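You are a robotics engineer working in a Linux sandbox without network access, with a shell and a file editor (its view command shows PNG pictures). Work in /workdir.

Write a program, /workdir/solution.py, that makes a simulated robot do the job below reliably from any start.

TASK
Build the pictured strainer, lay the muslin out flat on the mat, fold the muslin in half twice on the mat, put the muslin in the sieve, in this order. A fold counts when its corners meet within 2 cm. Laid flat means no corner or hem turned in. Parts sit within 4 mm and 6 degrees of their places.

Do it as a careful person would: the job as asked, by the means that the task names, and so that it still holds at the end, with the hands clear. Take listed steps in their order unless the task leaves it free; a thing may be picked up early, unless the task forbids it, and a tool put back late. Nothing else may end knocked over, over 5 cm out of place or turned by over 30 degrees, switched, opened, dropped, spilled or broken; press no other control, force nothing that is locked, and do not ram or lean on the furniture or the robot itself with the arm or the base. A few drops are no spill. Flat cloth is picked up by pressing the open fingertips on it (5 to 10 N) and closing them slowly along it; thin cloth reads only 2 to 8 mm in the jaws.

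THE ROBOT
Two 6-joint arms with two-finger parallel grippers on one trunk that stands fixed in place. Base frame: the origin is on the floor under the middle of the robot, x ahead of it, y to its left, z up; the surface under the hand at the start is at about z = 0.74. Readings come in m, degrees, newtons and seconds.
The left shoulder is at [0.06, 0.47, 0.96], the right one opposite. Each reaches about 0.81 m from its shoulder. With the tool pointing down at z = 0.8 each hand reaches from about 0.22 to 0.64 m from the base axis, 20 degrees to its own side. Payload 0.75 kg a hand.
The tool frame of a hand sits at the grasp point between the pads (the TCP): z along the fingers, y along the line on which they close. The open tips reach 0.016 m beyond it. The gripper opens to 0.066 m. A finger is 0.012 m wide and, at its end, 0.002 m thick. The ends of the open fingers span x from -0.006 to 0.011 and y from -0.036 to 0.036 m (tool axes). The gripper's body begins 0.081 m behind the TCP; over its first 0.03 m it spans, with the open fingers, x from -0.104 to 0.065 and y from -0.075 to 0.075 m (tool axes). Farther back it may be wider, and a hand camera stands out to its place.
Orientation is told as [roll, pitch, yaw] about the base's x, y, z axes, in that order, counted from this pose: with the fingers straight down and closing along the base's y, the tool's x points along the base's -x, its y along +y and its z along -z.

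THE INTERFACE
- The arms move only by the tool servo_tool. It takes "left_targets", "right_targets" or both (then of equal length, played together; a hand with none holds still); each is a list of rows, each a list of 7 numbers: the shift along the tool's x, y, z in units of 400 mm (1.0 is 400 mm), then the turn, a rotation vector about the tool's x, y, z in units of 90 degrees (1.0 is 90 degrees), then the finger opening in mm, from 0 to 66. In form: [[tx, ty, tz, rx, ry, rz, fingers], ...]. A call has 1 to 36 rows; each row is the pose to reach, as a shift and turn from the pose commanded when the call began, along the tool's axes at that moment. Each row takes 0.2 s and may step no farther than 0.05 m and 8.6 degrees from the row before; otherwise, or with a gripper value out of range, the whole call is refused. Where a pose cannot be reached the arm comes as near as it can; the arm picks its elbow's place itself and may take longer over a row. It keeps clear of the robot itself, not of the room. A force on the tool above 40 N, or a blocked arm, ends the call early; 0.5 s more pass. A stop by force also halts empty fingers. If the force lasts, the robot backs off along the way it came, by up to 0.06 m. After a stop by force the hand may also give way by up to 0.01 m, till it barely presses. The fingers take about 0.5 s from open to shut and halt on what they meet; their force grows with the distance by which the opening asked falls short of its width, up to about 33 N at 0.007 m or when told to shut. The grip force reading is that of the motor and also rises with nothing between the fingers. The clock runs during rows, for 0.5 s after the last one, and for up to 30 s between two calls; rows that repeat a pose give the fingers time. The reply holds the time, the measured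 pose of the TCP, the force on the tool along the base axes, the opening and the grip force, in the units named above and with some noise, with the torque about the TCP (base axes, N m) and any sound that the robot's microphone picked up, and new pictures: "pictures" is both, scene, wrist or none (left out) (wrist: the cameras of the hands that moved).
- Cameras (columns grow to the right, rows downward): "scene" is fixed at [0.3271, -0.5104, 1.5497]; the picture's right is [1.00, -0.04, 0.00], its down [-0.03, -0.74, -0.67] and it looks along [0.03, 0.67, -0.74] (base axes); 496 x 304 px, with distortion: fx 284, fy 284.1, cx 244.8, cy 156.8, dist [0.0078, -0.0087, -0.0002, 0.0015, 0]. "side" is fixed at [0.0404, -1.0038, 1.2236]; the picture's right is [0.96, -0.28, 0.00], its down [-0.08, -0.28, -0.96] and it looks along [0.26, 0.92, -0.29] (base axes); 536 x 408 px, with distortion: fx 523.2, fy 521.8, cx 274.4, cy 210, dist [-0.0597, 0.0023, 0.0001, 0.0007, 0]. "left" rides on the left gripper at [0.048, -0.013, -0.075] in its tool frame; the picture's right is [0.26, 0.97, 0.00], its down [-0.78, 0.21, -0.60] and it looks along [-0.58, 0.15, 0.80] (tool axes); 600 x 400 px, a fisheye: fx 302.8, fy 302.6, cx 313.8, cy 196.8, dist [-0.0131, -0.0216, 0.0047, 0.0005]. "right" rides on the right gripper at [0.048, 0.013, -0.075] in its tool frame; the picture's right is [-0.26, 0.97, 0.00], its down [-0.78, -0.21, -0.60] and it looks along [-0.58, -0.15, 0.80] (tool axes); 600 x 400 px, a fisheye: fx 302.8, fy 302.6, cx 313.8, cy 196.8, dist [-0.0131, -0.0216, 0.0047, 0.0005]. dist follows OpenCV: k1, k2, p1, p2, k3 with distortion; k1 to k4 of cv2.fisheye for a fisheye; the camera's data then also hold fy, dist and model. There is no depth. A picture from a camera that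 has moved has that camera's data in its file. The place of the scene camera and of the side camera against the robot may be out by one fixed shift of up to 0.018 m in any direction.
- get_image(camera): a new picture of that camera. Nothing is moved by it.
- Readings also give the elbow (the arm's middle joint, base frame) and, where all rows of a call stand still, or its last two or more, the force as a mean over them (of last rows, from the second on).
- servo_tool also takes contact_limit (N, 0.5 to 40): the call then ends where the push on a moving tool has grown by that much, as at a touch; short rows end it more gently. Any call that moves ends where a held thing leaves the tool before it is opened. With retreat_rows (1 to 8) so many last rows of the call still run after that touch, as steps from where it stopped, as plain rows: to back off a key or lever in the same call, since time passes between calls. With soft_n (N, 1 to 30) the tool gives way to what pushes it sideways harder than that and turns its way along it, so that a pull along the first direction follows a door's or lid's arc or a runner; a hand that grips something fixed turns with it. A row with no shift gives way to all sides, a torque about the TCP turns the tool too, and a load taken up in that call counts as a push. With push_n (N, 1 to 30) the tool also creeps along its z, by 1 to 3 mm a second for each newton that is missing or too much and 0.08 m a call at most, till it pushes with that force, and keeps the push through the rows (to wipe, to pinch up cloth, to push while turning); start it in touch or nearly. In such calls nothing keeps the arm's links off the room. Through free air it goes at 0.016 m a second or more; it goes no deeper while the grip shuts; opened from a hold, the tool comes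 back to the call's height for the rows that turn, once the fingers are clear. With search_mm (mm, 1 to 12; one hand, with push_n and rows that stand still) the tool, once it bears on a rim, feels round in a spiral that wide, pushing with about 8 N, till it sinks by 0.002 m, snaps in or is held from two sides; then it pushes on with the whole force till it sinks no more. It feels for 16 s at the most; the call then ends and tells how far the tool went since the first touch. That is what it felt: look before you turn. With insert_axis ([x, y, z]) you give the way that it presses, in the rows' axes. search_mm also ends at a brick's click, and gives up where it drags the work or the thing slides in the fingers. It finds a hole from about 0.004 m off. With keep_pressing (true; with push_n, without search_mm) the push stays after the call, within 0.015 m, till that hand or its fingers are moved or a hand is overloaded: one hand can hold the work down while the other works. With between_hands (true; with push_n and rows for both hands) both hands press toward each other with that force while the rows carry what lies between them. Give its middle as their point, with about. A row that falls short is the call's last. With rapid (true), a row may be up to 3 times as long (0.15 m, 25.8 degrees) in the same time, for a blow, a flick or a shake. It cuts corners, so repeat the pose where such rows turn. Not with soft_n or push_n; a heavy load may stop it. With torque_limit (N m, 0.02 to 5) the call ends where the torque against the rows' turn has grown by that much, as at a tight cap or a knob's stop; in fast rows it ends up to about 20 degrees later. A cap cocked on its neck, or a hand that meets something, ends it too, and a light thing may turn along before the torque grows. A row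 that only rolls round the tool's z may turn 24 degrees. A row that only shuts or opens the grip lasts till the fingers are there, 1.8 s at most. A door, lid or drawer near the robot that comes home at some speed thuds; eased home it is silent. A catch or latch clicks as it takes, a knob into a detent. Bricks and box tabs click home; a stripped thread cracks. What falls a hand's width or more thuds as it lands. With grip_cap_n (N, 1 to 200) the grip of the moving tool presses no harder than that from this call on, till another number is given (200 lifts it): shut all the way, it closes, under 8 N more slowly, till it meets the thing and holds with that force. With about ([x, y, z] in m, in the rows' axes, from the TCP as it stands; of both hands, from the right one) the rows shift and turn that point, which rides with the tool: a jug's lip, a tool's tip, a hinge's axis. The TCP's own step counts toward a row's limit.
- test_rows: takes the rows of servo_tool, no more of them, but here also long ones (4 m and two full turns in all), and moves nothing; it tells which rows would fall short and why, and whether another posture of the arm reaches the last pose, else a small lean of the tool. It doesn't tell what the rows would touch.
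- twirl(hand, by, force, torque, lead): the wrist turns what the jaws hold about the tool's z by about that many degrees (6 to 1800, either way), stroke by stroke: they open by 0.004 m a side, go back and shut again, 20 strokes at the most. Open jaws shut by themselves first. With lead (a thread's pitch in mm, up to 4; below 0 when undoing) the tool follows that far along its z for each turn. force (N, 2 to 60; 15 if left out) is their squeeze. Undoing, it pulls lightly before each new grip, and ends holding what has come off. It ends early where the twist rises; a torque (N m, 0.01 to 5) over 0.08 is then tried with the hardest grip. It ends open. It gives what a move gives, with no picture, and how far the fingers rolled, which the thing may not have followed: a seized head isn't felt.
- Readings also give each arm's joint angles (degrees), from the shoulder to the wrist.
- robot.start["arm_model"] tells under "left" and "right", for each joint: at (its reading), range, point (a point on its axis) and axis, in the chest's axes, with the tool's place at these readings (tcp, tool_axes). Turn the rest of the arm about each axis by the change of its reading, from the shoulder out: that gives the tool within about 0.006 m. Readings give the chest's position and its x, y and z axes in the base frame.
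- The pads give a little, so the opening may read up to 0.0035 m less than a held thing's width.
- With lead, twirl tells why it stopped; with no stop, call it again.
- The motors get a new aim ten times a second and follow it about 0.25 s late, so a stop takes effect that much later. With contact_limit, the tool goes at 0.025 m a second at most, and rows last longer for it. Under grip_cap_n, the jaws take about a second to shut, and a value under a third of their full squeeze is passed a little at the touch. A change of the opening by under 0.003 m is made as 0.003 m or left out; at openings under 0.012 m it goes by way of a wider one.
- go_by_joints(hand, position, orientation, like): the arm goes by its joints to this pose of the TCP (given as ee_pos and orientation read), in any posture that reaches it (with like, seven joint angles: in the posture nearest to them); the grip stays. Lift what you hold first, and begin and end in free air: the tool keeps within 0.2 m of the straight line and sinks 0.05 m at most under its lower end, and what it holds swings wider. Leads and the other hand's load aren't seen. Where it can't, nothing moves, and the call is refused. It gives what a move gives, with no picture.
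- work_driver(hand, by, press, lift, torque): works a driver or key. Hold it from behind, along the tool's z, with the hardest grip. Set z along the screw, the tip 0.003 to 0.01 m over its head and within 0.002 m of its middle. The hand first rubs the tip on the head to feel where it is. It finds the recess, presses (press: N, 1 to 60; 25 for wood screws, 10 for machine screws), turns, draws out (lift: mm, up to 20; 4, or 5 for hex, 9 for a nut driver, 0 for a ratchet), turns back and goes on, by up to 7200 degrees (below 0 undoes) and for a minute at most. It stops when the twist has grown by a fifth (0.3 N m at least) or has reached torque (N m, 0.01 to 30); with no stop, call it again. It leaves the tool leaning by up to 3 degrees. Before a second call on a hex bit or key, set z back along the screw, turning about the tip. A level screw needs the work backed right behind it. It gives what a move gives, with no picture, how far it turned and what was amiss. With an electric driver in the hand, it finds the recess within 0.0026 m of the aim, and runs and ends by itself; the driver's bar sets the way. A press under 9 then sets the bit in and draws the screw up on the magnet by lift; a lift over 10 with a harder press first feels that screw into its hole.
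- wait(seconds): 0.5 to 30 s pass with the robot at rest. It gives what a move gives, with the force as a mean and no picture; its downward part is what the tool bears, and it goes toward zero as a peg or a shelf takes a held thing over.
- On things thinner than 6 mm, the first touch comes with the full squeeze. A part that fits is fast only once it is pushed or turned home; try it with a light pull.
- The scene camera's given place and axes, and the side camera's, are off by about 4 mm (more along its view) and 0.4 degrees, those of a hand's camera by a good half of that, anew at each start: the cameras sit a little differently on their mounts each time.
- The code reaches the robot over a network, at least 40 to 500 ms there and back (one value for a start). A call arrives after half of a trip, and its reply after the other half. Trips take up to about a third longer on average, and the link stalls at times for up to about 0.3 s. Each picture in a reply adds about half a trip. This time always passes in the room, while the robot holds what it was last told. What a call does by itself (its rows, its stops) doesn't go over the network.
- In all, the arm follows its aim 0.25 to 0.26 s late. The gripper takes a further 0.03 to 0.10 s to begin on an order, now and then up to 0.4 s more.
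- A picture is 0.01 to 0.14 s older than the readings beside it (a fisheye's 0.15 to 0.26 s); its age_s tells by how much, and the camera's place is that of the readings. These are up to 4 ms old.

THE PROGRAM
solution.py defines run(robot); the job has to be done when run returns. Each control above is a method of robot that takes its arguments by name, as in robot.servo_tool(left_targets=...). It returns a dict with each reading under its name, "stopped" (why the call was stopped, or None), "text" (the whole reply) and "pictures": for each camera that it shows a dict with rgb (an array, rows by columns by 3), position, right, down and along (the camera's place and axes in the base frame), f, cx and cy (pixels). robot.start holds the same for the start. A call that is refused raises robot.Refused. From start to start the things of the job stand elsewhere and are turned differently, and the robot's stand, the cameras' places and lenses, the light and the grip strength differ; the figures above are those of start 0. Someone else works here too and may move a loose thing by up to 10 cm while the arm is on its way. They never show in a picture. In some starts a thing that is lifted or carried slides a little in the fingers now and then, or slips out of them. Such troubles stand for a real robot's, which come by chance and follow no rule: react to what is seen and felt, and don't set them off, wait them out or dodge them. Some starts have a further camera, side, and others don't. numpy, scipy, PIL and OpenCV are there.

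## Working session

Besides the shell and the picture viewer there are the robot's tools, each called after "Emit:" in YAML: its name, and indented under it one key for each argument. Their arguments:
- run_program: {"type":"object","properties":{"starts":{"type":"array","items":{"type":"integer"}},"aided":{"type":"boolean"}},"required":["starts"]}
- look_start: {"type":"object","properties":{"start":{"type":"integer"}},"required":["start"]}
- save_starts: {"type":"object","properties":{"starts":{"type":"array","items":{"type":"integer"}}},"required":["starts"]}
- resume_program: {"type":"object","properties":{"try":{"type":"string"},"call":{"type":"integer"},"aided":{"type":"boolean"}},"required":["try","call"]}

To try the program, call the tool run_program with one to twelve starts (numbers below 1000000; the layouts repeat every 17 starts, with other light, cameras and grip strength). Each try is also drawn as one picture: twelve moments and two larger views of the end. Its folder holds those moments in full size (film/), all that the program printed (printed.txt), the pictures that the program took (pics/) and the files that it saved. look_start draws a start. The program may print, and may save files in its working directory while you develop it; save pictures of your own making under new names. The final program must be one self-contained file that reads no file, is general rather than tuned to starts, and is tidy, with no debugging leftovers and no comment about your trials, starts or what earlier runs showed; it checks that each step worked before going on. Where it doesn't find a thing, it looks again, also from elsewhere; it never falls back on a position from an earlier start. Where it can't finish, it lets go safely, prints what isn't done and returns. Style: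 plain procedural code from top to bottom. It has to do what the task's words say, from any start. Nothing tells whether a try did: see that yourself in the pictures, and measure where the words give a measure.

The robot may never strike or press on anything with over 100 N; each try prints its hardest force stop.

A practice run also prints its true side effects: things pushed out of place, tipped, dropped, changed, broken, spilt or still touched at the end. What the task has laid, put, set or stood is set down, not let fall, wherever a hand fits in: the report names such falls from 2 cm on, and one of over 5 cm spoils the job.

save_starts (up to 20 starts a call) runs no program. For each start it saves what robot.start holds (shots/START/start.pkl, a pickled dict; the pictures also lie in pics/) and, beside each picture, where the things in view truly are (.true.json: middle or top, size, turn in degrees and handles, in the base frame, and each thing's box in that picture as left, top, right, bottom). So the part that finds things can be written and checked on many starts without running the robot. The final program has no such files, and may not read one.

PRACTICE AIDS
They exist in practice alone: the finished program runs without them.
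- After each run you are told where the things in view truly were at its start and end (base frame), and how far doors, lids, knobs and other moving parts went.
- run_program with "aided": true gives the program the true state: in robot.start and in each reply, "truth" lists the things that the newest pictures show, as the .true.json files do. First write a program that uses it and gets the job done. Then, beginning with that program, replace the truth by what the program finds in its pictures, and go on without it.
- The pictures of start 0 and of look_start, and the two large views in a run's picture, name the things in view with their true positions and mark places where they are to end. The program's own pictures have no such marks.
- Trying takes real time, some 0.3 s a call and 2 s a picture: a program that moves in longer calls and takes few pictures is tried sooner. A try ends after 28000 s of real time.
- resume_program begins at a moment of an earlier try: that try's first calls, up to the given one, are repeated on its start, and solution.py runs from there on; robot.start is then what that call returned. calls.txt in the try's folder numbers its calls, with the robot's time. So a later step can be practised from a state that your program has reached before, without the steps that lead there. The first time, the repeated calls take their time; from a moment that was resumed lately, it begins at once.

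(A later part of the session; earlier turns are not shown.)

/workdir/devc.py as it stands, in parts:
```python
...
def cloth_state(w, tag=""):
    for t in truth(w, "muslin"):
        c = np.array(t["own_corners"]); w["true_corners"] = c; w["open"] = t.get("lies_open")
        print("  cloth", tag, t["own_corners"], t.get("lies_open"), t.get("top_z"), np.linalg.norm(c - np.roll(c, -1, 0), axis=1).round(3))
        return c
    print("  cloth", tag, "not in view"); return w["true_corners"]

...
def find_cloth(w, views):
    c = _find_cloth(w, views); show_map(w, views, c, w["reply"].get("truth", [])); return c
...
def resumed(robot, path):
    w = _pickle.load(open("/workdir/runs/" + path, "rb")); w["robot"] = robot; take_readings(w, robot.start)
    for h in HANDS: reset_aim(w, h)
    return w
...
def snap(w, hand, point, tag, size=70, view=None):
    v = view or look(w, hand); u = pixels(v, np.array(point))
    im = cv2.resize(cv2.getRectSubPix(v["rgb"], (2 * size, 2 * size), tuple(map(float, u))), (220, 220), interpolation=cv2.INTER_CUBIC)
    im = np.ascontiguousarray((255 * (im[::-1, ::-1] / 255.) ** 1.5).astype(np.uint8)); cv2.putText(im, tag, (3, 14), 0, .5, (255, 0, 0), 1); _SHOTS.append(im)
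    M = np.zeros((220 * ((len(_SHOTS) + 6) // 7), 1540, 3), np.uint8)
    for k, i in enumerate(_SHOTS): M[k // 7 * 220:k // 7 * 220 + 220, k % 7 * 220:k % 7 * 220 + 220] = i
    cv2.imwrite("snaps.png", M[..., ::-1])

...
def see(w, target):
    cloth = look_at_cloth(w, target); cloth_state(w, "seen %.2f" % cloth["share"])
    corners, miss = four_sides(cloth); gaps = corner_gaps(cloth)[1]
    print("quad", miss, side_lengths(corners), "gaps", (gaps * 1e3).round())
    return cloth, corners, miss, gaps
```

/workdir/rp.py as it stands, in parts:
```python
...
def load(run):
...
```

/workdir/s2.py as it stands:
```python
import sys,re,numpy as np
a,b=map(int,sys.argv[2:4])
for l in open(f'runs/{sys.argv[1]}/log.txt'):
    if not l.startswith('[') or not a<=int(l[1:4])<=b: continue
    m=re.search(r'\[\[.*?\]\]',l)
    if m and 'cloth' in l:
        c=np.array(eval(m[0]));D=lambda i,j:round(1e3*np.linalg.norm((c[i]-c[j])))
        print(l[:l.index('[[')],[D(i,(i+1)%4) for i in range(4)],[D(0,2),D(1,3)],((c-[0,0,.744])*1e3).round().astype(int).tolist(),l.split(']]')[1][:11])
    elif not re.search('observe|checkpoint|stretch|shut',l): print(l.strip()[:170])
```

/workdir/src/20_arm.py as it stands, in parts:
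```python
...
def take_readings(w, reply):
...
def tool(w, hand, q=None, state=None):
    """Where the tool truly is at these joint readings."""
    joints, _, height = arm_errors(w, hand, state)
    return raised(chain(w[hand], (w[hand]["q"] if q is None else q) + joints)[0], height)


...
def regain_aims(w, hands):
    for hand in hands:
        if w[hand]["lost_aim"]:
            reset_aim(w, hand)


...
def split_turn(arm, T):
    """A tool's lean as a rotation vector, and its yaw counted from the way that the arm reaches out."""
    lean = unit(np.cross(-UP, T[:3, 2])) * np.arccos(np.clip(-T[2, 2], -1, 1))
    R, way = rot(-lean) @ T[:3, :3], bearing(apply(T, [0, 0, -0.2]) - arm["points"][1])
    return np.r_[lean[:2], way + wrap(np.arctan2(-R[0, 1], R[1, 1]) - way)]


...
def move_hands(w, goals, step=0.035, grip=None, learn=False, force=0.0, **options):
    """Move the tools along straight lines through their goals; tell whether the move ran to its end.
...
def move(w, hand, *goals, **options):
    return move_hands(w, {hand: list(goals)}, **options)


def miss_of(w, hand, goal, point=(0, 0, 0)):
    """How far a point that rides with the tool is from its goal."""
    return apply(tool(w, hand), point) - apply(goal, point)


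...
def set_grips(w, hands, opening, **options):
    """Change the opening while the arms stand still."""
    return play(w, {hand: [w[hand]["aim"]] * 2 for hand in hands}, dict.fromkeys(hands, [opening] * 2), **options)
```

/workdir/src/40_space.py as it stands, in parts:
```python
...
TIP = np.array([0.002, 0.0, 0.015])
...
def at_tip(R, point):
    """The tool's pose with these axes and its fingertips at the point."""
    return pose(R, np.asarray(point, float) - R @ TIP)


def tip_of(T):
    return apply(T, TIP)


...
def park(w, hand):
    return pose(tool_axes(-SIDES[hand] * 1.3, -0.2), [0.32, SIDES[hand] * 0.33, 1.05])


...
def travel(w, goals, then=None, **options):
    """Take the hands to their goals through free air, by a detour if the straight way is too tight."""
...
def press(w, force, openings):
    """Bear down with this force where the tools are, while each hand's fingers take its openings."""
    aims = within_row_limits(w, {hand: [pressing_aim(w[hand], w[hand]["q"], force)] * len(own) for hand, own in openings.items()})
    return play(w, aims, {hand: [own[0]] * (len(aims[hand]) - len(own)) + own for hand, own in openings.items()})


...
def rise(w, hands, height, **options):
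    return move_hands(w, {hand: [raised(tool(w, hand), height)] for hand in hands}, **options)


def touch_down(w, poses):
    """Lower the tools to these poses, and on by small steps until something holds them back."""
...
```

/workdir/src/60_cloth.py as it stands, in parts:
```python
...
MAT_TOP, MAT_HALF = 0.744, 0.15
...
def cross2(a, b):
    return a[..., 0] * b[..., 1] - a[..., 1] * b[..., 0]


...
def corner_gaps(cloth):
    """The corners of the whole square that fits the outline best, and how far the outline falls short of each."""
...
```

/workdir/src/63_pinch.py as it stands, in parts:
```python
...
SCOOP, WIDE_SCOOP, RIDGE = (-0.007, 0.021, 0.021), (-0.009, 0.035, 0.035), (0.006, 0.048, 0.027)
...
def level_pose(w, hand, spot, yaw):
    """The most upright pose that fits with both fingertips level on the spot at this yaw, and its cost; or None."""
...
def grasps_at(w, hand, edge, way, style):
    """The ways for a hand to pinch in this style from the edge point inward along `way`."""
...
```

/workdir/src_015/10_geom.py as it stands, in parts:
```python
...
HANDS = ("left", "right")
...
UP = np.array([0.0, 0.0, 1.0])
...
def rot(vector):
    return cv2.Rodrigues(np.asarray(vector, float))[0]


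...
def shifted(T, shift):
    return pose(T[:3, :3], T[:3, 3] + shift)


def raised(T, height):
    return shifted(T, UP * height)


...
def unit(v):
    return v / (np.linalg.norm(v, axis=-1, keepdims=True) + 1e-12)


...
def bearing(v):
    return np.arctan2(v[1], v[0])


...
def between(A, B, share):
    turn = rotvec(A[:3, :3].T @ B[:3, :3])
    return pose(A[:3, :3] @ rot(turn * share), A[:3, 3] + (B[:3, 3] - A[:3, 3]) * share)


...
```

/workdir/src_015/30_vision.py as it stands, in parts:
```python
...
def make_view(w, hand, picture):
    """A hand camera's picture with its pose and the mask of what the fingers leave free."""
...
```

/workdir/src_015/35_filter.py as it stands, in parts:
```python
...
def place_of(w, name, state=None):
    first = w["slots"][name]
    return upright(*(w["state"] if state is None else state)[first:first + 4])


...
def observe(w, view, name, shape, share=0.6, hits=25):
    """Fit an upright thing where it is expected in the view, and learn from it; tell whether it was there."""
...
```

View /workdir/v/a.png

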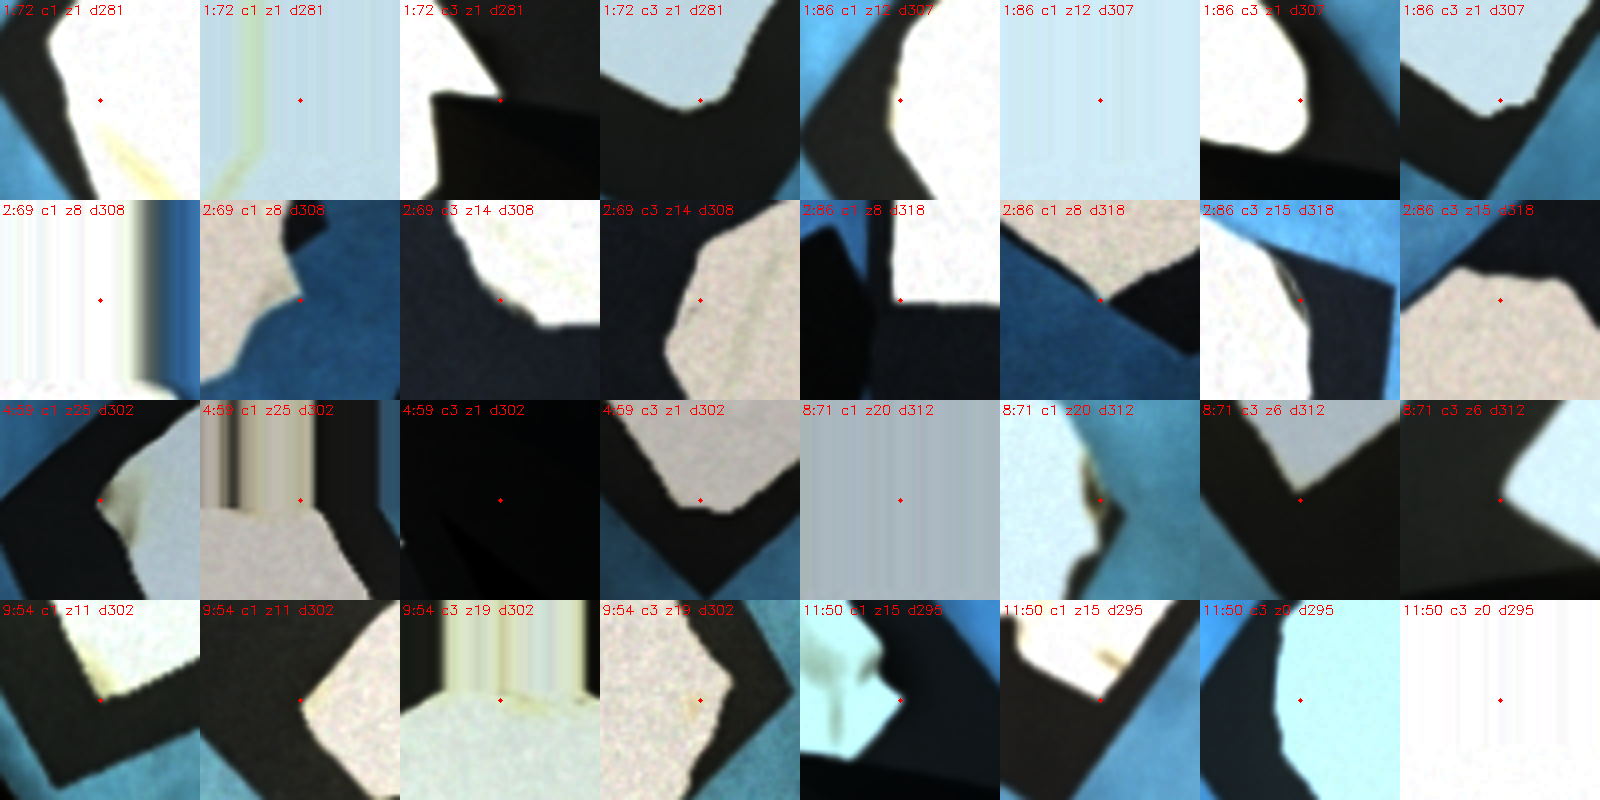

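```bash
cd /workdir && cat > s5.py <<'E'
exec(open('rp.py').read())
import re
print_=print
def print(*a): pass
for d in sorted(glob.glob(f'runs/{sys.argv[1]}_start*'),key=lambda d:int(d.split('start')[1])):
    s,L=load(d);hang=None;sty=[]
    for l in open(d+'/log.txt'):
        if 'fold plan' in l: break
        if '] pressed' in l: sty.append('R' if 'np.float' in l else re.search(r'\((.*?)\)',l)[1].split(', ')[1][3:])
        m=re.search(r'cloth (hanging|down|seen).*?(\[\[.*?\]\]) ([\d.]+)',l)
        if not m: continue
        c=np.array(eval(m[2]))
        if m[1]=='hanging': hang=c
        elif m[1]=='down': down=c
        else:
            call=int(l[1:4])
            if float(m[3])>.88 and hang is not None:
                w=pickle.load(open(sorted(f for f in glob.glob(d+'/ck_*.pkl') if int(f[-7:-4])<=call)[-1],'rb'))
                r=L[call-1][2];take_readings(w,r);vs=[make_view(w,h,r['pictures'][h]) for h in r['pictures']]
                for v in vs: observe(w,v,'mat',mat_shape)
                cl=find_cloth(w,vs);ideal,gaps=corner_gaps(cl);mid=ideal.mean(0);o=[]
                for k in range(4):
                    j=np.linalg.norm(ideal-c[k,:2],axis=1).argmin();u=unit(ideal[j]-mid)
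                    o.append(f"{k}{'H' if hang[k,2]>np.median(hang[:,2]) else 't'} in{(0.1697-(c[k,:2]-mid)@u)*1e3:3.0f} s{cross2(u,c[k,:2]-mid)*1e3:3.0f} z{c[k,2]*1e3-744:3.0f}({down[k,2]*1e3-744:2.0f}) g{gaps[j]*1e3:3.0f}")
                print_(f"{d.split('start')[1]:>2} {call:3d}",' | '.join(o),','.join(sty))
            hang=None;sty=[]
E
python3 s5.py 023
```

```text
 0  52 0t in  1 s -1 z  2( 4) g  6 | 1H in  5 s  4 z 12(11) g  0 | 2H in 35 s-21 z  1( 0) g 13 | 3t in  7 s -1 z  4( 4) g 10 21,21
 0  70 0H in  5 s -7 z  1( 3) g  3 | 1t in -0 s  2 z  1( 1) g  2 | 2t in  2 s  0 z  1( 1) g  2 | 3H in  3 s 10 z 10(19) g  8 21,21,35
 1  37 0H in  6 s 11 z  7( 1) g  9 | 1H in 33 s -2 z  7( 8) g 17 | 2t in -5 s -0 z  1( 1) g  0 | 3t in  6 s  2 z  1( 1) g  9 21,21
 1  72 0H in  4 s 12 z  8(12) g  5 | 1H in 51 s -2 z  1( 8) g 32 | 2t in -4 s  3 z  1( 1) g  1 | 3t in  7 s  5 z  1( 1) g  6 21,21,35
 1  86 0t in  1 s  2 z  7( 6) g  0 | 1t in 25 s -0 z 12(12) g 11 | 2H in -1 s -2 z  5( 3) g  3 | 3H in  7 s  0 z  1( 4) g  6 21,21
 2  53 0H in 21 s  7 z  1( 0) g 15 | 1t in 37 s -5 z 20(20) g 27 | 2t in -0 s -2 z  1( 1) g  2 | 3H in 36 s  1 z  1( 1) g 32 48,48
 2  69 0t in -1 s -5 z -3( 1) g  7 | 1H in 11 s -2 z  8(26) g  7 | 2H in -1 s -2 z  7( 8) g  0 | 3t in 21 s  1 z 14(15) g 18 21,21
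 2  86 0t in -4 s-12 z -3(-3) g 18 | 1H in  4 s -8 z  8(10) g  4 | 2H in  4 s  0 z 14(10) g  6 | 3t in 17 s -6 z 15(15) g 17 21,21
 3  86 0t in  8 s 13 z -3(-3) g 16 | 1t in 27 s  8 z 15( 9) g 12 | 2H in -2 s -3 z  3(14) g  1 | 3H in -3 s  1 z  7(12) g  2 21,21
 3 104 0H in 12 s 15 z  1( 0) g  4 | 1H in 25 s -8 z  8(11) g 21 | 2t in  1 s-12 z  1( 1) g  7 | 3t in  2 s  1 z  7( 7) g  3 21,21,35
 3 118 0t in  4 s  4 z  1(-1) g  5 | 1t in 16 s  1 z 23(21) g  0 | 2H in -3 s -2 z  2(14) g  0 | 3H in -4 s -2 z  7(12) g  0 21,21
 4  59 0t in -3 s -1 z -2(-2) g  2 | 1t in 25 s  7 z 25(25) g 11 | 2H in  1 s  3 z  7( 5) g  2 | 3H in 14 s -9 z  1(14) g 11 21,48,35
 5  49 0t in -2 s -0 z  1( 1) g  1 | 1t in  3 s  6 z  1( 1) g  6 | 2H in -4 s  2 z  6( 4) g  0 | 3H in  6 s  0 z  1( 4) g  1 21,21
 6  68 0H in 11 s  8 z  1( 3) g 15 | 1H in  8 s 15 z  5(13) g 15 | 2t in  4 s  2 z  3( 3) g  3 | 3t in  5 s -0 z  3( 3) g  5 21,48,35
 6  83 0t in 17 s -7 z -3(-4) g 11 | 1t in -4 s  1 z -3(-3) g  2 | 2H in -2 s  2 z  4( 7) g  0 | 3H in -3 s -3 z  4( 8) g  0 21,21
 7  90 0H in -4 s  8 z  4(12) g  3 | 1t in 11 s  4 z  1( 1) g 10 | 2t in  9 s-14 z 11(11) g  7 | 3H in  5 s  9 z  9( 2) g  9 48,21
 7 103 0t in -2 s  4 z  2( 2) g  3 | 1H in 10 s  1 z  1( 2) g  2 | 2H in  4 s -2 z 10(14) g  0 | 3t in  0 s  8 z  1( 1) g  6 21,21
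 8  51 0t in  2 s  5 z  1( 1) g  6 | 1t in 34 s  7 z 21(20) g 31 | 2H in 20 s-13 z  0( 0) g  6 | 3H in -2 s -0 z  8( 9) g  0 21,48
 8  71 0H in -4 s -1 z  5(17) g  0 | 1t in 33 s -1 z 20(20) g 19 | 2t in -0 s  5 z -3(-3) g  8 | 3H in -5 s -0 z  6(10) g  0 21,21,35
 8  90 0H in -2 s  2 z  3( 4) g  0 | 1H in  6 s -3 z  8(20) g 10 | 2t in -1 s  2 z  1( 1) g  2 | 3t in -2 s -2 z  6( 6) g  0 21,21,35
 9  54 0t in  3 s -2 z  1( 1) g  4 | 1H in  1 s  6 z 11(14) g  7 | 2H in 13 s -8 z  1( 1) g 14 | 3t in 37 s  6 z 19(19) g 13 21,48,35
 9  73 0H in -1 s -3 z  3( 9) g  0 | 1t in -3 s  0 z  2( 2) g  0 | 2t in  7 s -7 z  1( 1) g  9 | 3H in  6 s -1 z 19(11) g  0 21,21,35
10  93 0t in  4 s -0 z  4( 3) g  4 | 1t in  6 s -7 z  1( 0) g  3 | 2H in 51 s 15 z  3( 1) g 30 | 3H in  4 s -9 z 10(14) g  4 21,21
10 107 0H in -5 s -4 z  5(11) g  0 | 1H in 11 s -2 z  1( 3) g  0 | 2t in -2 s  0 z  1( 1) g  1 | 3t in -4 s -3 z  6( 6) g  0 21,21
11  50 0t in -2 s  4 z  1( 1) g  3 | 1t in 13 s -4 z 15(17) g 17 | 2H in 10 s  5 z  1( 0) g  8 | 3H in 32 s  4 z  0( 0) g 21 48,48
11  65 0H in -4 s  2 z  5( 6) g  0 | 1H in -6 s  1 z 10(25) g  0 | 2t in  8 s  6 z  1( 1) g  7 | 3t in 12 s -0 z  8( 9) g  5 21,21
```

```bash
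cd /workdir && for s in 3 4 7 9; do echo == $s; n=$(awk '/fold plan/{k++; if(k==2){print substr($0,2,3)+0; exit}}' runs/023_start$s/log.txt); python3 s2.py 023_start$s $n 200 | grep -E "cloth|quad" | grep -v "pinched" | cut -c1-170; done; for s in 1 10 11; do python3 s2.py 023_start$s 0 200 | grep "seen 0.5" | tail -1 | cut -c1-170; done
```

```text
== 3
[134 383.2]   cloth seen 0.53  [225, 24, 242, 5] [241, 226] [[373, -122, 8], [392, 102, 1], [378, 119, 10], [369, -123, 10]]  0.51 0.757
[134 383.2] quad 0.0069 [0.1273 0.2447 0.1212 0.2441] gaps [61. 54. 59. 62.]
[141 407.5]   cloth down  [21, 27, 34, 11] [28, 25] [[373, -121, 9], [388, -108, 16], [378, -124, 36], [366, -113, 6]]  0.24 0.78 
[145 418.8]   cloth seen 0.26  [22, 38, 36, 11] [27, 23] [[373, -122, 7], [387, -108, 16], [378, -144, 22], [366, -113, 7]]  0.25 0.777
[145 418.8] quad 0.0161 [0.1238 0.0991 0.1304 0.1327] gaps [85. 87. 89. 85.]
[153 444.6]   cloth hanging  [29, 117, 56, 135] [112, 137] [[495, 331, 70], [503, 316, 93], [530, 253, -2], [585, 262, -3]]  0.13 0.934
[154 449.9]   cloth down  [26, 73, 62, 118] [74, 104] [[496, 338, 10], [520, 342, 19], [529, 273, -3], [590, 266, 6]]  0.26 0.797
[156 454.0]   cloth end  [24, 72, 63, 117] [73, 104] [[496, 337, 10], [518, 341, 18], [528, 273, -3], [590, 267, 4]]  0.27 0.797
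== 4
[ 77 229.3]   cloth seen 0.50  [229, 21, 229, 17] [245, 213] [[328, -78, 8], [399, 140, 0], [393, 158, 10], [331, -62, 3]]  0.49 0.763
[ 77 229.3] quad 0.0087 [0.1211 0.2357 0.1224 0.2412] gaps [65. 60. 56. 67.]
[ 84 252.6]   cloth down  [34, 21, 25, 18] [23, 24] [[329, -78, 9], [343, -48, 18], [334, -65, 27], [331, -61, 2]]  0.25 0.775
[ 88 263.0]   cloth seen 0.25  [29, 26, 23, 19] [9, 20] [[328, -79, 7], [339, -55, 18], [328, -78, 16], [331, -61, 1]]  0.26 0.762
[ 88 263.0] quad 0.006 [0.1241 0.1172 0.1216 0.1219] gaps [91. 92. 87. 87.]
[ 96 287.4]   cloth hanging  [67, 46, 23, 21] [29, 55] [[469, 312, 74], [518, 282, 108], [477, 289, 89], [474, 311, 94]]  0.09 0.942
[ 97 292.6]   cloth down  [33, 43, 22, 19] [17, 28] [[469, 341, 4], [502, 344, 8], [460, 352, 13], [478, 357, 1]]  0.2 0.778 
[ 99 301.2]   cloth end  [35, 45, 22, 18] [17, 29] [[469, 341, 4], [504, 345, 7], [460, 352, 13], [478, 356, 1]]  0.22 0.787
== 7
[119 337.8]   cloth seen 0.54  [25, 229, 30, 240] [253, 217] [[364, 216, 3], [373, 193, 3], [399, -35, 1], [371, -24, 1]]  0.52 0.76 
[119 337.8] quad 0.0104 [0.2393 0.1348 0.2523 0.1222] gaps [62. 66. 53. 60.]
[126 363.1]   cloth down  [26, 25, 38, 14] [44, 26] [[362, 217, 2], [373, 193, 1], [395, 190, 12], [366, 214, 15]]  0.26 0.779
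[130 373.6]   cloth seen 0.26  [26, 32, 37, 10] [40, 27] [[363, 217, 2], [373, 193, 2], [397, 206, 19], [362, 215, 12]]  0.26 0.776
[130 373.6] quad 0.0064 [0.1197 0.1399 0.1115 0.1259] gaps [91. 81. 95. 80.]
[138 399.1]   cloth hanging  [27, 40, 45, 16] [59, 13] [[454, 417, 83], [479, 426, 80], [491, 460, 98], [466, 427, 80]]  0.09 0.935
[139 404.6]   cloth down  [35, 30, 32, 14] [43, 34] [[453, 409, 1], [483, 391, 1], [489, 409, 24], [462, 416, 9]]  0.23 0.774
[141 408.8]   cloth end  [35, 31, 32, 13] [42, 34] [[454, 410, 1], [483, 391, 1], [489, 409, 25], [462, 417, 9]]  0.26 0.77 
== 9
[ 91 271.1]   cloth seen 0.51  [9, 220, 14, 230] [227, 223] [[397, 173, 3], [398, 166, 8], [361, -51, 4], [374, -56, 0]]  0.49 0.763
[ 91 271.1] quad 0.0083 [0.1223 0.2416 0.1235 0.2396] gaps [64. 61. 54. 65.]
[ 98 294.6]   cloth down  [9, 14, 30, 48] [23, 41] [[397, 173, 2], [398, 167, 8], [397, 155, 16], [411, 129, 14]]  0.25 0.777
[102 309.5]   cloth seen 0.26  [7, 6, 22, 34] [13, 26] [[396, 174, 2], [398, 168, 6], [397, 165, 11], [408, 148, 20]]  0.25 0.764
[102 309.5] quad 0.0026 [0.1288 0.1194 0.1238 0.1181] gaps [84. 90. 85. 89.]
[110 334.4]   cloth hanging  [6, 37, 26, 61] [41, 57] [[489, 400, 69], [491, 406, 69], [486, 435, 91], [497, 440, 114]]  0.08 0.943
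[111 339.7]   cloth down  [8, 17, 22, 34] [17, 34] [[487, 397, 2], [488, 400, 9], [480, 385, 11], [490, 368, 20]]  0.22 0.781
[113 343.5]   cloth end  [8, 17, 22, 34] [16, 34] [[487, 397, 3], [488, 400, 10], [480, 385, 11], [490, 368, 20]]  0.26 0.764
[ 99 303.1]   cloth seen 0.51  [225, 23, 239, 4] [244, 221] [[359, -97, 1], [359, 128, 3], [350, 146, 15], [358, -93, 2]]  0.49 0.763
[120 369.8]   cloth seen 0.54  [233, 16, 239, 6] [241, 231] [[306, -93, 1], [367, 132, 3], [356, 143, 1], [306, -91, 7]]  0.51 0.756
[ 78 264.0]   cloth seen 0.53  [239, 13, 216, 25] [229, 226] [[368, 138, 4], [374, -101, 17], [374, -91, 9], [386, 125, 15]]  0.5 0.762 
```

```bash
cd /workdir && cat t8.py | head -30; cat > t9.py <<'E'

def run(robot):
    w = resumed(robot, "017_start3/ck_016.pkl"); w["held_at"] = []; m = place_of(w, "mat")[:3, 3]
    cloth, corners, miss, gaps = see(w, m + [0, -.02, 0])
    corners = np.c_[corners, np.full(4, MAT_TOP)]
    k = max(range(4), key=lambda k: (corners[k] + corners[k - 3])[1]); a, b, c, d = np.roll(corners, -k, 0)
    way = unit(c + d - a - b); hand = "left"
    g = min(grasps_at(w, hand, (a + b) / 2, way, SCOOP), key=lambda g: g["cost"]); print(split_turn(w[hand], g["pose"]))
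    travel(w, {"right": park(w, "right")})
    travel(w, {hand: raised(g["pose"], .09)}, {hand: [raised(g["pose"], .014)]}, grip=28., learn=True)
    S = lambda tag: snap(w, hand, tip_of(tool(w, hand)) + UP * .004, tag + " %.1f" % (w[hand]["opening"] * 1e3), 75)
    S("above"); touch_down(w, {hand: g["pose"]}); press(w, 7., {hand: [28.]}); S("pressed")
    sunk = miss_of(w, hand, g["pose"], TIP)[2]
    for grip in (24., 20., 16., 12.5, 0.):
        move_hands(w, {hand: [raised(between(g["pose"], g["held"], 1 - grip / 28), sunk)]}, step=.012, grip=grip, force=7.); S("g"); print(grip, miss_of(w, hand, g["pose"], TIP) * 1e3)
    press(w, 7., {hand: [0., 0.]}); S("shut")
    for h in (.008, .02, .04):
        move(w, hand, raised(g["held"], h), step=.012, grip=0.); S("up"); cloth_state(w)
    regain_aims(w, [hand]); move(w, hand, raised(g["held"], .006), step=.012); set_grips(w, [hand], 16.); S("open"); set_grips(w, [hand], 50.); S("wide"); rise(w, [hand], .02); S("off"); cloth_state(w)
E
./mk t9.py
```

```text
def run(robot):
    w = resumed(robot, "017_start3/ck_016.pkl")
    cloth, corners = see(w)
    turn_over(w, corners, "right")
    checkpoint(w, 2)
    see(w)
```

Emit:
resume_program:
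  try: "017_start3"
  call: 65
  aided: true

```text
start 3: the program ran to its end; ended at 232 s after 35 calls; force stops 0; side effects: none; picture: runs/024_start3/film.png
truly, at the start (base frame, m): strainer base middle [0.322, 0.379, 0.748], turned -101.0 degrees; drip dish middle [0.576, 0.545, 0.76], turned -90.0 degrees; catch can middle [0.494, 0.58, 0.774], turned -90.0 degrees; strainer post middle [0.51, 0.695, 0.81], turned -90.0 degrees; strainer post middle [0.51, 0.65, 0.81], turned -90.0 degrees; strainer post middle [0.57, 0.695, 0.81], turned -90.0 degrees; strainer post middle [0.57, 0.65, 0.81], turned -90.0 degrees; tin hopper middle [0.322, 0.697, 0.784], turned -91.0 degrees; sieve middle [0.553, 0.385, 0.757], turned -94.0 degrees; muslin middle [0.555, -0.253, 0.754], its own corners [[0.544, -0.183, 0.741], [0.49, -0.228, 0.741], [0.584, -0.291, 0.767], [0.629, -0.221, 0.741]], 22% lying open; mat top [0.428, 0.028, 0.744], turned -97.0 degrees; sieve top [0.553, 0.385, 0.744], turned -94.0 degrees; mat middle [0.428, 0.028, 0.742], turned -97.0 degrees; hopper board middle [0.322, 0.697, 0.772], turned -91.0 degrees; leg board middle [0.54, 0.61, 0.75], turned -90.0 degrees
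truly, at the end (base frame, m): strainer base middle [0.322, 0.379, 0.748], turned -101.0 degrees; drip dish middle [0.576, 0.545, 0.76], turned -90.0 degrees; catch can middle [0.494, 0.58, 0.774], turned -90.0 degrees; strainer post middle [0.51, 0.695, 0.81], turned -90.0 degrees; strainer post middle [0.51, 0.65, 0.81], turned -90.0 degrees; strainer post middle [0.57, 0.695, 0.81], turned -90.0 degrees; strainer post middle [0.57, 0.65, 0.81], turned -90.0 degrees; tin hopper middle [0.322, 0.697, 0.784], turned -91.0 degrees; sieve middle [0.553, 0.385, 0.757], turned -94.0 degrees; muslin middle [0.425, 0.0, 0.747], its own corners [[0.338, -0.095, 0.758], [0.423, 0.114, 0.749], [0.404, 0.129, 0.748], [0.341, -0.101, 0.747]], 50% lying open; mat top [0.428, 0.028, 0.744], turned -97.0 degrees; sieve top [0.553, 0.385, 0.744], turned -94.0 degrees; mat middle [0.428, 0.028, 0.742], turned -97.0 degrees; leaflet middle [0.827, 0.335, 0.873], turned -111.0 degrees
wall 240 cpu 1  35 231.9]   cloth  [[0.338, -0.095, 0.758], [0.423, 0.114, 0.749], [0.404, 0.129, 0.748], [0.341, -0.101, 0.747]] 0.5 0.768 [0.226 0.024 0.238 0.013]
```

```bash
cd /workdir; python3 s2.py 024_start3 0 100 | cut -c1-170
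```

```text
[  3 193.0]   cloth seen 0.53  [237, 4, 239, 14] [236, 240] [[338, -97, 15], [407, 129, 1], [403, 129, 1], [341, -102, 2]]  0.5 0.759 
[  3 193.0] quad 0.0058 [0.1245 0.2472 0.1256 0.2423] gaps [62. 58. 57. 62.]
[  3 193.0] [-0.0577  0.0166 -0.2803]
[  7 205.4] down ('left', np.float64(0.1), np.float64(0.7))
[  8 207.0] down ('left', np.float64(3.8), np.float64(7.8))
[ 12 210.0] 24.0 [ 0.5284  0.9437 -3.0334]
[ 14 211.8] 20.0 [-0.2811 -0.4846 -2.9999]
[ 16 213.7] 16.0 [-0.0742 -0.9381 -2.802 ]
[ 18 215.6] 12.5 [ 0.4216 -1.6694 -2.7778]
[ 20 217.7] 0.0 [-1.2517 -7.9227 -2.2159]
[ 24 220.8]   cloth   [234, 12, 238, 13] [233, 239] [[338, -95, 14], [415, 126, 6], [403, 129, 5], [341, -101, 3]]  0.5 0.77 [
[ 26 222.7]   cloth   [232, 21, 238, 13] [233, 236] [[338, -95, 14], [422, 121, 9], [403, 129, 5], [341, -101, 3]]  0.5 0.783 
[ 28 224.8]   cloth   [227, 34, 238, 13] [233, 231] [[338, -95, 14], [430, 112, 17], [403, 129, 5], [341, -101, 3]]  0.49 0.801
[ 35 231.9]   cloth   [226, 24, 238, 13] [234, 230] [[338, -95, 14], [423, 114, 5], [404, 129, 4], [341, -101, 3]]  0.5 0.768 
```

View /workdir/runs/024_start3/snaps.png

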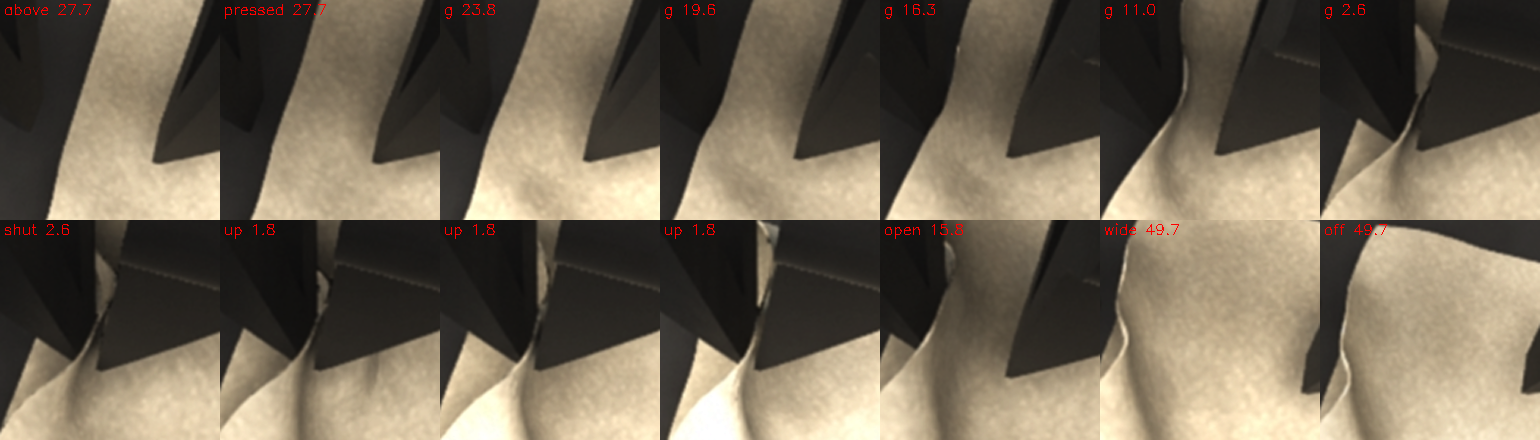

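```bash
cd /workdir && cat > t9lib.py <<'E'

def trial(w, hand, edge, way, tab, roll0, roll1, force=7., over=0., tag="", outer=.007, lift=.025, pics=True):
    """scoop with the roll going from roll0 to roll1; the outer fingertip is the reference"""
    wide = (tab + outer) * 1e3
    opts = [o for o in (level_pose(w, hand, edge + .007 * way + UP * .001, bearing(way) + f) for f in (-np.pi / 2, np.pi / 2)) if o]
    if not opts: print("no pose", tag); return None
    R0 = min(opts, key=lambda o: o[0]); z0 = tip_of(R0[1])[2] - .001; R0 = R0[1][:3, :3]
    def P(s, roll, gap, z=0.):
        R = rot(np.cross(way, UP) * roll) @ R0; side = np.sign(R[:, 1] @ way)
        o = edge + s * way; o[2] = z0 + z + .002 * np.sin(abs(roll))
        return at_tip(R, o + side * R[:, 1] * gap / 2000)
    T = P(-outer, roll0, wide)
    travel(w, {h: park(w, h) for h in HANDS if h != hand})
    travel(w, {hand: raised(T, .07)}, {hand: [raised(T, .014)]}, grip=wide, learn=True)
    S = lambda t: pics and snap(w, hand, tip_of(tool(w, hand)) + UP * .004, t + " %.1f" % (w[hand]["opening"] * 1e3), 75)
    touch_down(w, {hand: T}); press(w, force, {hand: [wide]}); sunk = miss_of(w, hand, T, TIP)[2]
    grips = [*np.linspace(wide, 13., 6)]
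    goals = [P(-outer + (wide - g) / 1e3 + over * k / 5, roll0 + (roll1 - roll0) * k / 5, g, sunk) for k, g in enumerate(grips)][1:]
    move_hands(w, {hand: goals}, step=.03, grip={hand: grips[1:] + [13.] * 3}, force=force); S(tag)
    print(tag, "sunk", sunk * 1e3, "mid", miss_of(w, hand, goals[-1], TIP) * 1e3, w[hand]["force"])
    E = P(tab + over, roll1, 0, sunk)
    move_hands(w, {hand: [E]}, step=.03, grip=0., force=force); press(w, force, {hand: [0., 0.]}); S("shut")
    print("shut", miss_of(w, hand, E, TIP) * 1e3, w[hand]["opening"])
    for _ in range(3):
        if move(w, hand, shifted(E, UP * lift + way * .01), step=.012, grip=0.): break
    S("up"); regain_aims(w, [hand]); o = w[hand]["opening"]
    move(w, hand, raised(E, .004), step=.012); set_grips(w, [hand], 16.); rise(w, [hand], .025, grip=40.); S("off"); cloth_state(w)
    return o

def strip_places(corners):
    corners = np.c_[corners, np.full(4, MAT_TOP)]; out = []
    k = max(range(4), key=lambda k: (corners[k] + corners[k - 3])[1]); a, b, c, d = np.roll(corners, -k, 0)
    out.append(("left", (a + b) / 2, unit(c + d - a - b))); out.append(("right", (c + d) / 2, -unit(c + d - a - b)))
    out.append(("left", b + .27 * (c - b), unit(a + d - b - c))); out.append(("right", b + .73 * (c - b), unit(a + d - b - c)))
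    return out
E
cat > t9.py <<'E'

def run(robot):
    w = resumed(robot, "017_start3/ck_016.pkl"); w["held_at"] = []; m = place_of(w, "mat")[:3, 3]
    cloth, corners, miss, gaps = see(w, m + [0, -.02, 0])
    for (hand, edge, way), (tab, r0, r1) in zip(strip_places(corners), [(.021, .08, .3), (.032, .06, .2), (.021, .15, .15), (.032, .06, .06)]):
        trial(w, hand, edge, way, tab, r0, r1, tag="%d %.2f %.2f" % (tab * 1e3, r0, r1))
E
sed -i 's/len(_SHOTS) + 6) \/\/ 7), 1540/len(_SHOTS) + 7) \/\/ 8), 1760/; s/M\[k \/\/ 7 \* 220:k \/\/ 7 \* 220 + 220, k % 7 \* 220:k % 7 \* 220 + 220\]/M[k \/\/ 8 * 220:k \/\/ 8 * 220 + 220, k % 8 * 220:k % 8 * 220 + 220]/' devc.py; grep -n "1760" devc.py | wc -l; ./mk t9lib.py t9.py
```

```text
1
```

Emit:
resume_program:
  try: "017_start3"
  call: 65
  aided: true

```text
start 3: the program ran to its end; ended at 300 s after 67 calls; force stops 0; side effects: none; picture: runs/025_start3/film.png
truly, at the start (base frame, m): strainer base middle [0.322, 0.379, 0.748], turned -101.0 degrees; drip dish middle [0.576, 0.545, 0.76], turned -90.0 degrees; catch can middle [0.494, 0.58, 0.774], turned -90.0 degrees; strainer post middle [0.51, 0.695, 0.81], turned -90.0 degrees; strainer post middle [0.51, 0.65, 0.81], turned -90.0 degrees; strainer post middle [0.57, 0.695, 0.81], turned -90.0 degrees; strainer post middle [0.57, 0.65, 0.81], turned -90.0 degrees; tin hopper middle [0.322, 0.697, 0.784], turned -91.0 degrees; sieve middle [0.553, 0.385, 0.757], turned -94.0 degrees; muslin middle [0.555, -0.253, 0.754], its own corners [[0.544, -0.183, 0.741], [0.49, -0.228, 0.741], [0.584, -0.291, 0.767], [0.629, -0.221, 0.741]], 22% lying open; mat top [0.428, 0.028, 0.744], turned -97.0 degrees; sieve top [0.553, 0.385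, 0.744], turned -94.0 degrees; mat middle [0.428, 0.028, 0.742], turned -97.0 degrees; hopper board middle [0.322, 0.697, 0.772], turned -91.0 degrees; leg board middle [0.54, 0.61, 0.75], turned -90.0 degrees
truly, at the end (base frame, m): strainer base middle [0.322, 0.379, 0.748], turned -101.0 degrees; drip dish middle [0.576, 0.545, 0.76], turned -90.0 degrees; catch can middle [0.494, 0.58, 0.774], turned -90.0 degrees; strainer post middle [0.51, 0.695, 0.81], turned -90.0 degrees; strainer post middle [0.51, 0.65, 0.81], turned -90.0 degrees; strainer post middle [0.57, 0.695, 0.81], turned -90.0 degrees; strainer post middle [0.57, 0.65, 0.81], turned -90.0 degrees; tin hopper middle [0.322, 0.697, 0.784], turned -91.0 degrees; sieve middle [0.553, 0.385, 0.757], turned -94.0 degrees; muslin middle [0.427, 0.004, 0.749], its own corners [[0.349, -0.067, 0.766], [0.399, 0.125, 0.746], [0.39, 0.13, 0.746], [0.361, -0.095, 0.745]], 45% lying open; mat top [0.43, 0.033, 0.744], turned -97.0 degrees; sieve top [0.553, 0.385, 0.744], turned -94.0 degrees; mat middle [0.43, 0.033, 0.742], turned -97.0 degrees
wall 462 cpu 2 [ 67 299.5]   cloth  [[0.349, -0.067, 0.766], [0.399, 0.125, 0.746], [0.39, 0.13, 0.746], [0.361, -0.095, 0.745]] 0.45 0.772 [0.199 0.01  0.227 0.037]
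```

```bash
cd /workdir; python3 s2.py 025_start3 0 200 | grep -v "down (" | cut -c1-150
```

```text
[  3 192.9]   cloth seen 0.53  [237, 4, 239, 14] [236, 240] [[338, -97, 15], [407, 129, 1], [403, 129, 1], [341, -102, 2]]  0.5 0.759 
[  3 192.9] quad 0.0058 [0.1244 0.2471 0.1256 0.242 ] gaps [62. 58. 58. 62.]
[ 10 210.2] 21 0.08 0.30 sunk -2.9142 mid [0.6316 3.0926 0.3861] [-0.3  0.2  7.7]
[ 19 220.4]   cloth   [236, 1, 239, 14] [236, 240] [[338, -97, 15], [408, 128, 2], [407, 128, 1], [341, -102, 2]]  0.49 0.759
[ 24 233.9] stopped: stopped in row 7 (right hand): the held thing left the tool; the commanded pose is now the measured one
[ 25 233.9] 32 0.06 0.20 sunk -0.6961 mid [-0.4878 -8.2102  1.1254] [-2.1 -3.6  3. ]
[ 35 249.8]   cloth   [221, 5, 227, 9] [226, 222] [[344, -86, 5], [404, 127, 4], [405, 132, 4], [352, -89, 1]]  0.46 0.768
[ 42 264.8] 21 0.15 0.15 sunk -3.9228 mid [-13.1513   1.0741  -0.0008] [-10.7   8.1  16.2]
[ 51 275.0]   cloth   [221, 11, 228, 11] [227, 222] [[343, -86, 6], [403, 127, 2], [395, 135, 2], [352, -89, 1]]  0.46 0.766
[ 56 288.0] stopped: stopped in row 7 (right hand): the held thing left the tool; the commanded pose is now the measured one
[ 57 288.0] 32 0.06 0.06 sunk 0.25 mid [-10.9125   4.3505   0.9112] [-1.9 -0.9  5.7]
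[ 67 299.5]   cloth   [199, 10, 227, 37] [202, 223] [[349, -67, 22], [399, 125, 2], [390, 130, 2], [361, -95, 1]]  0.45 0.772
```

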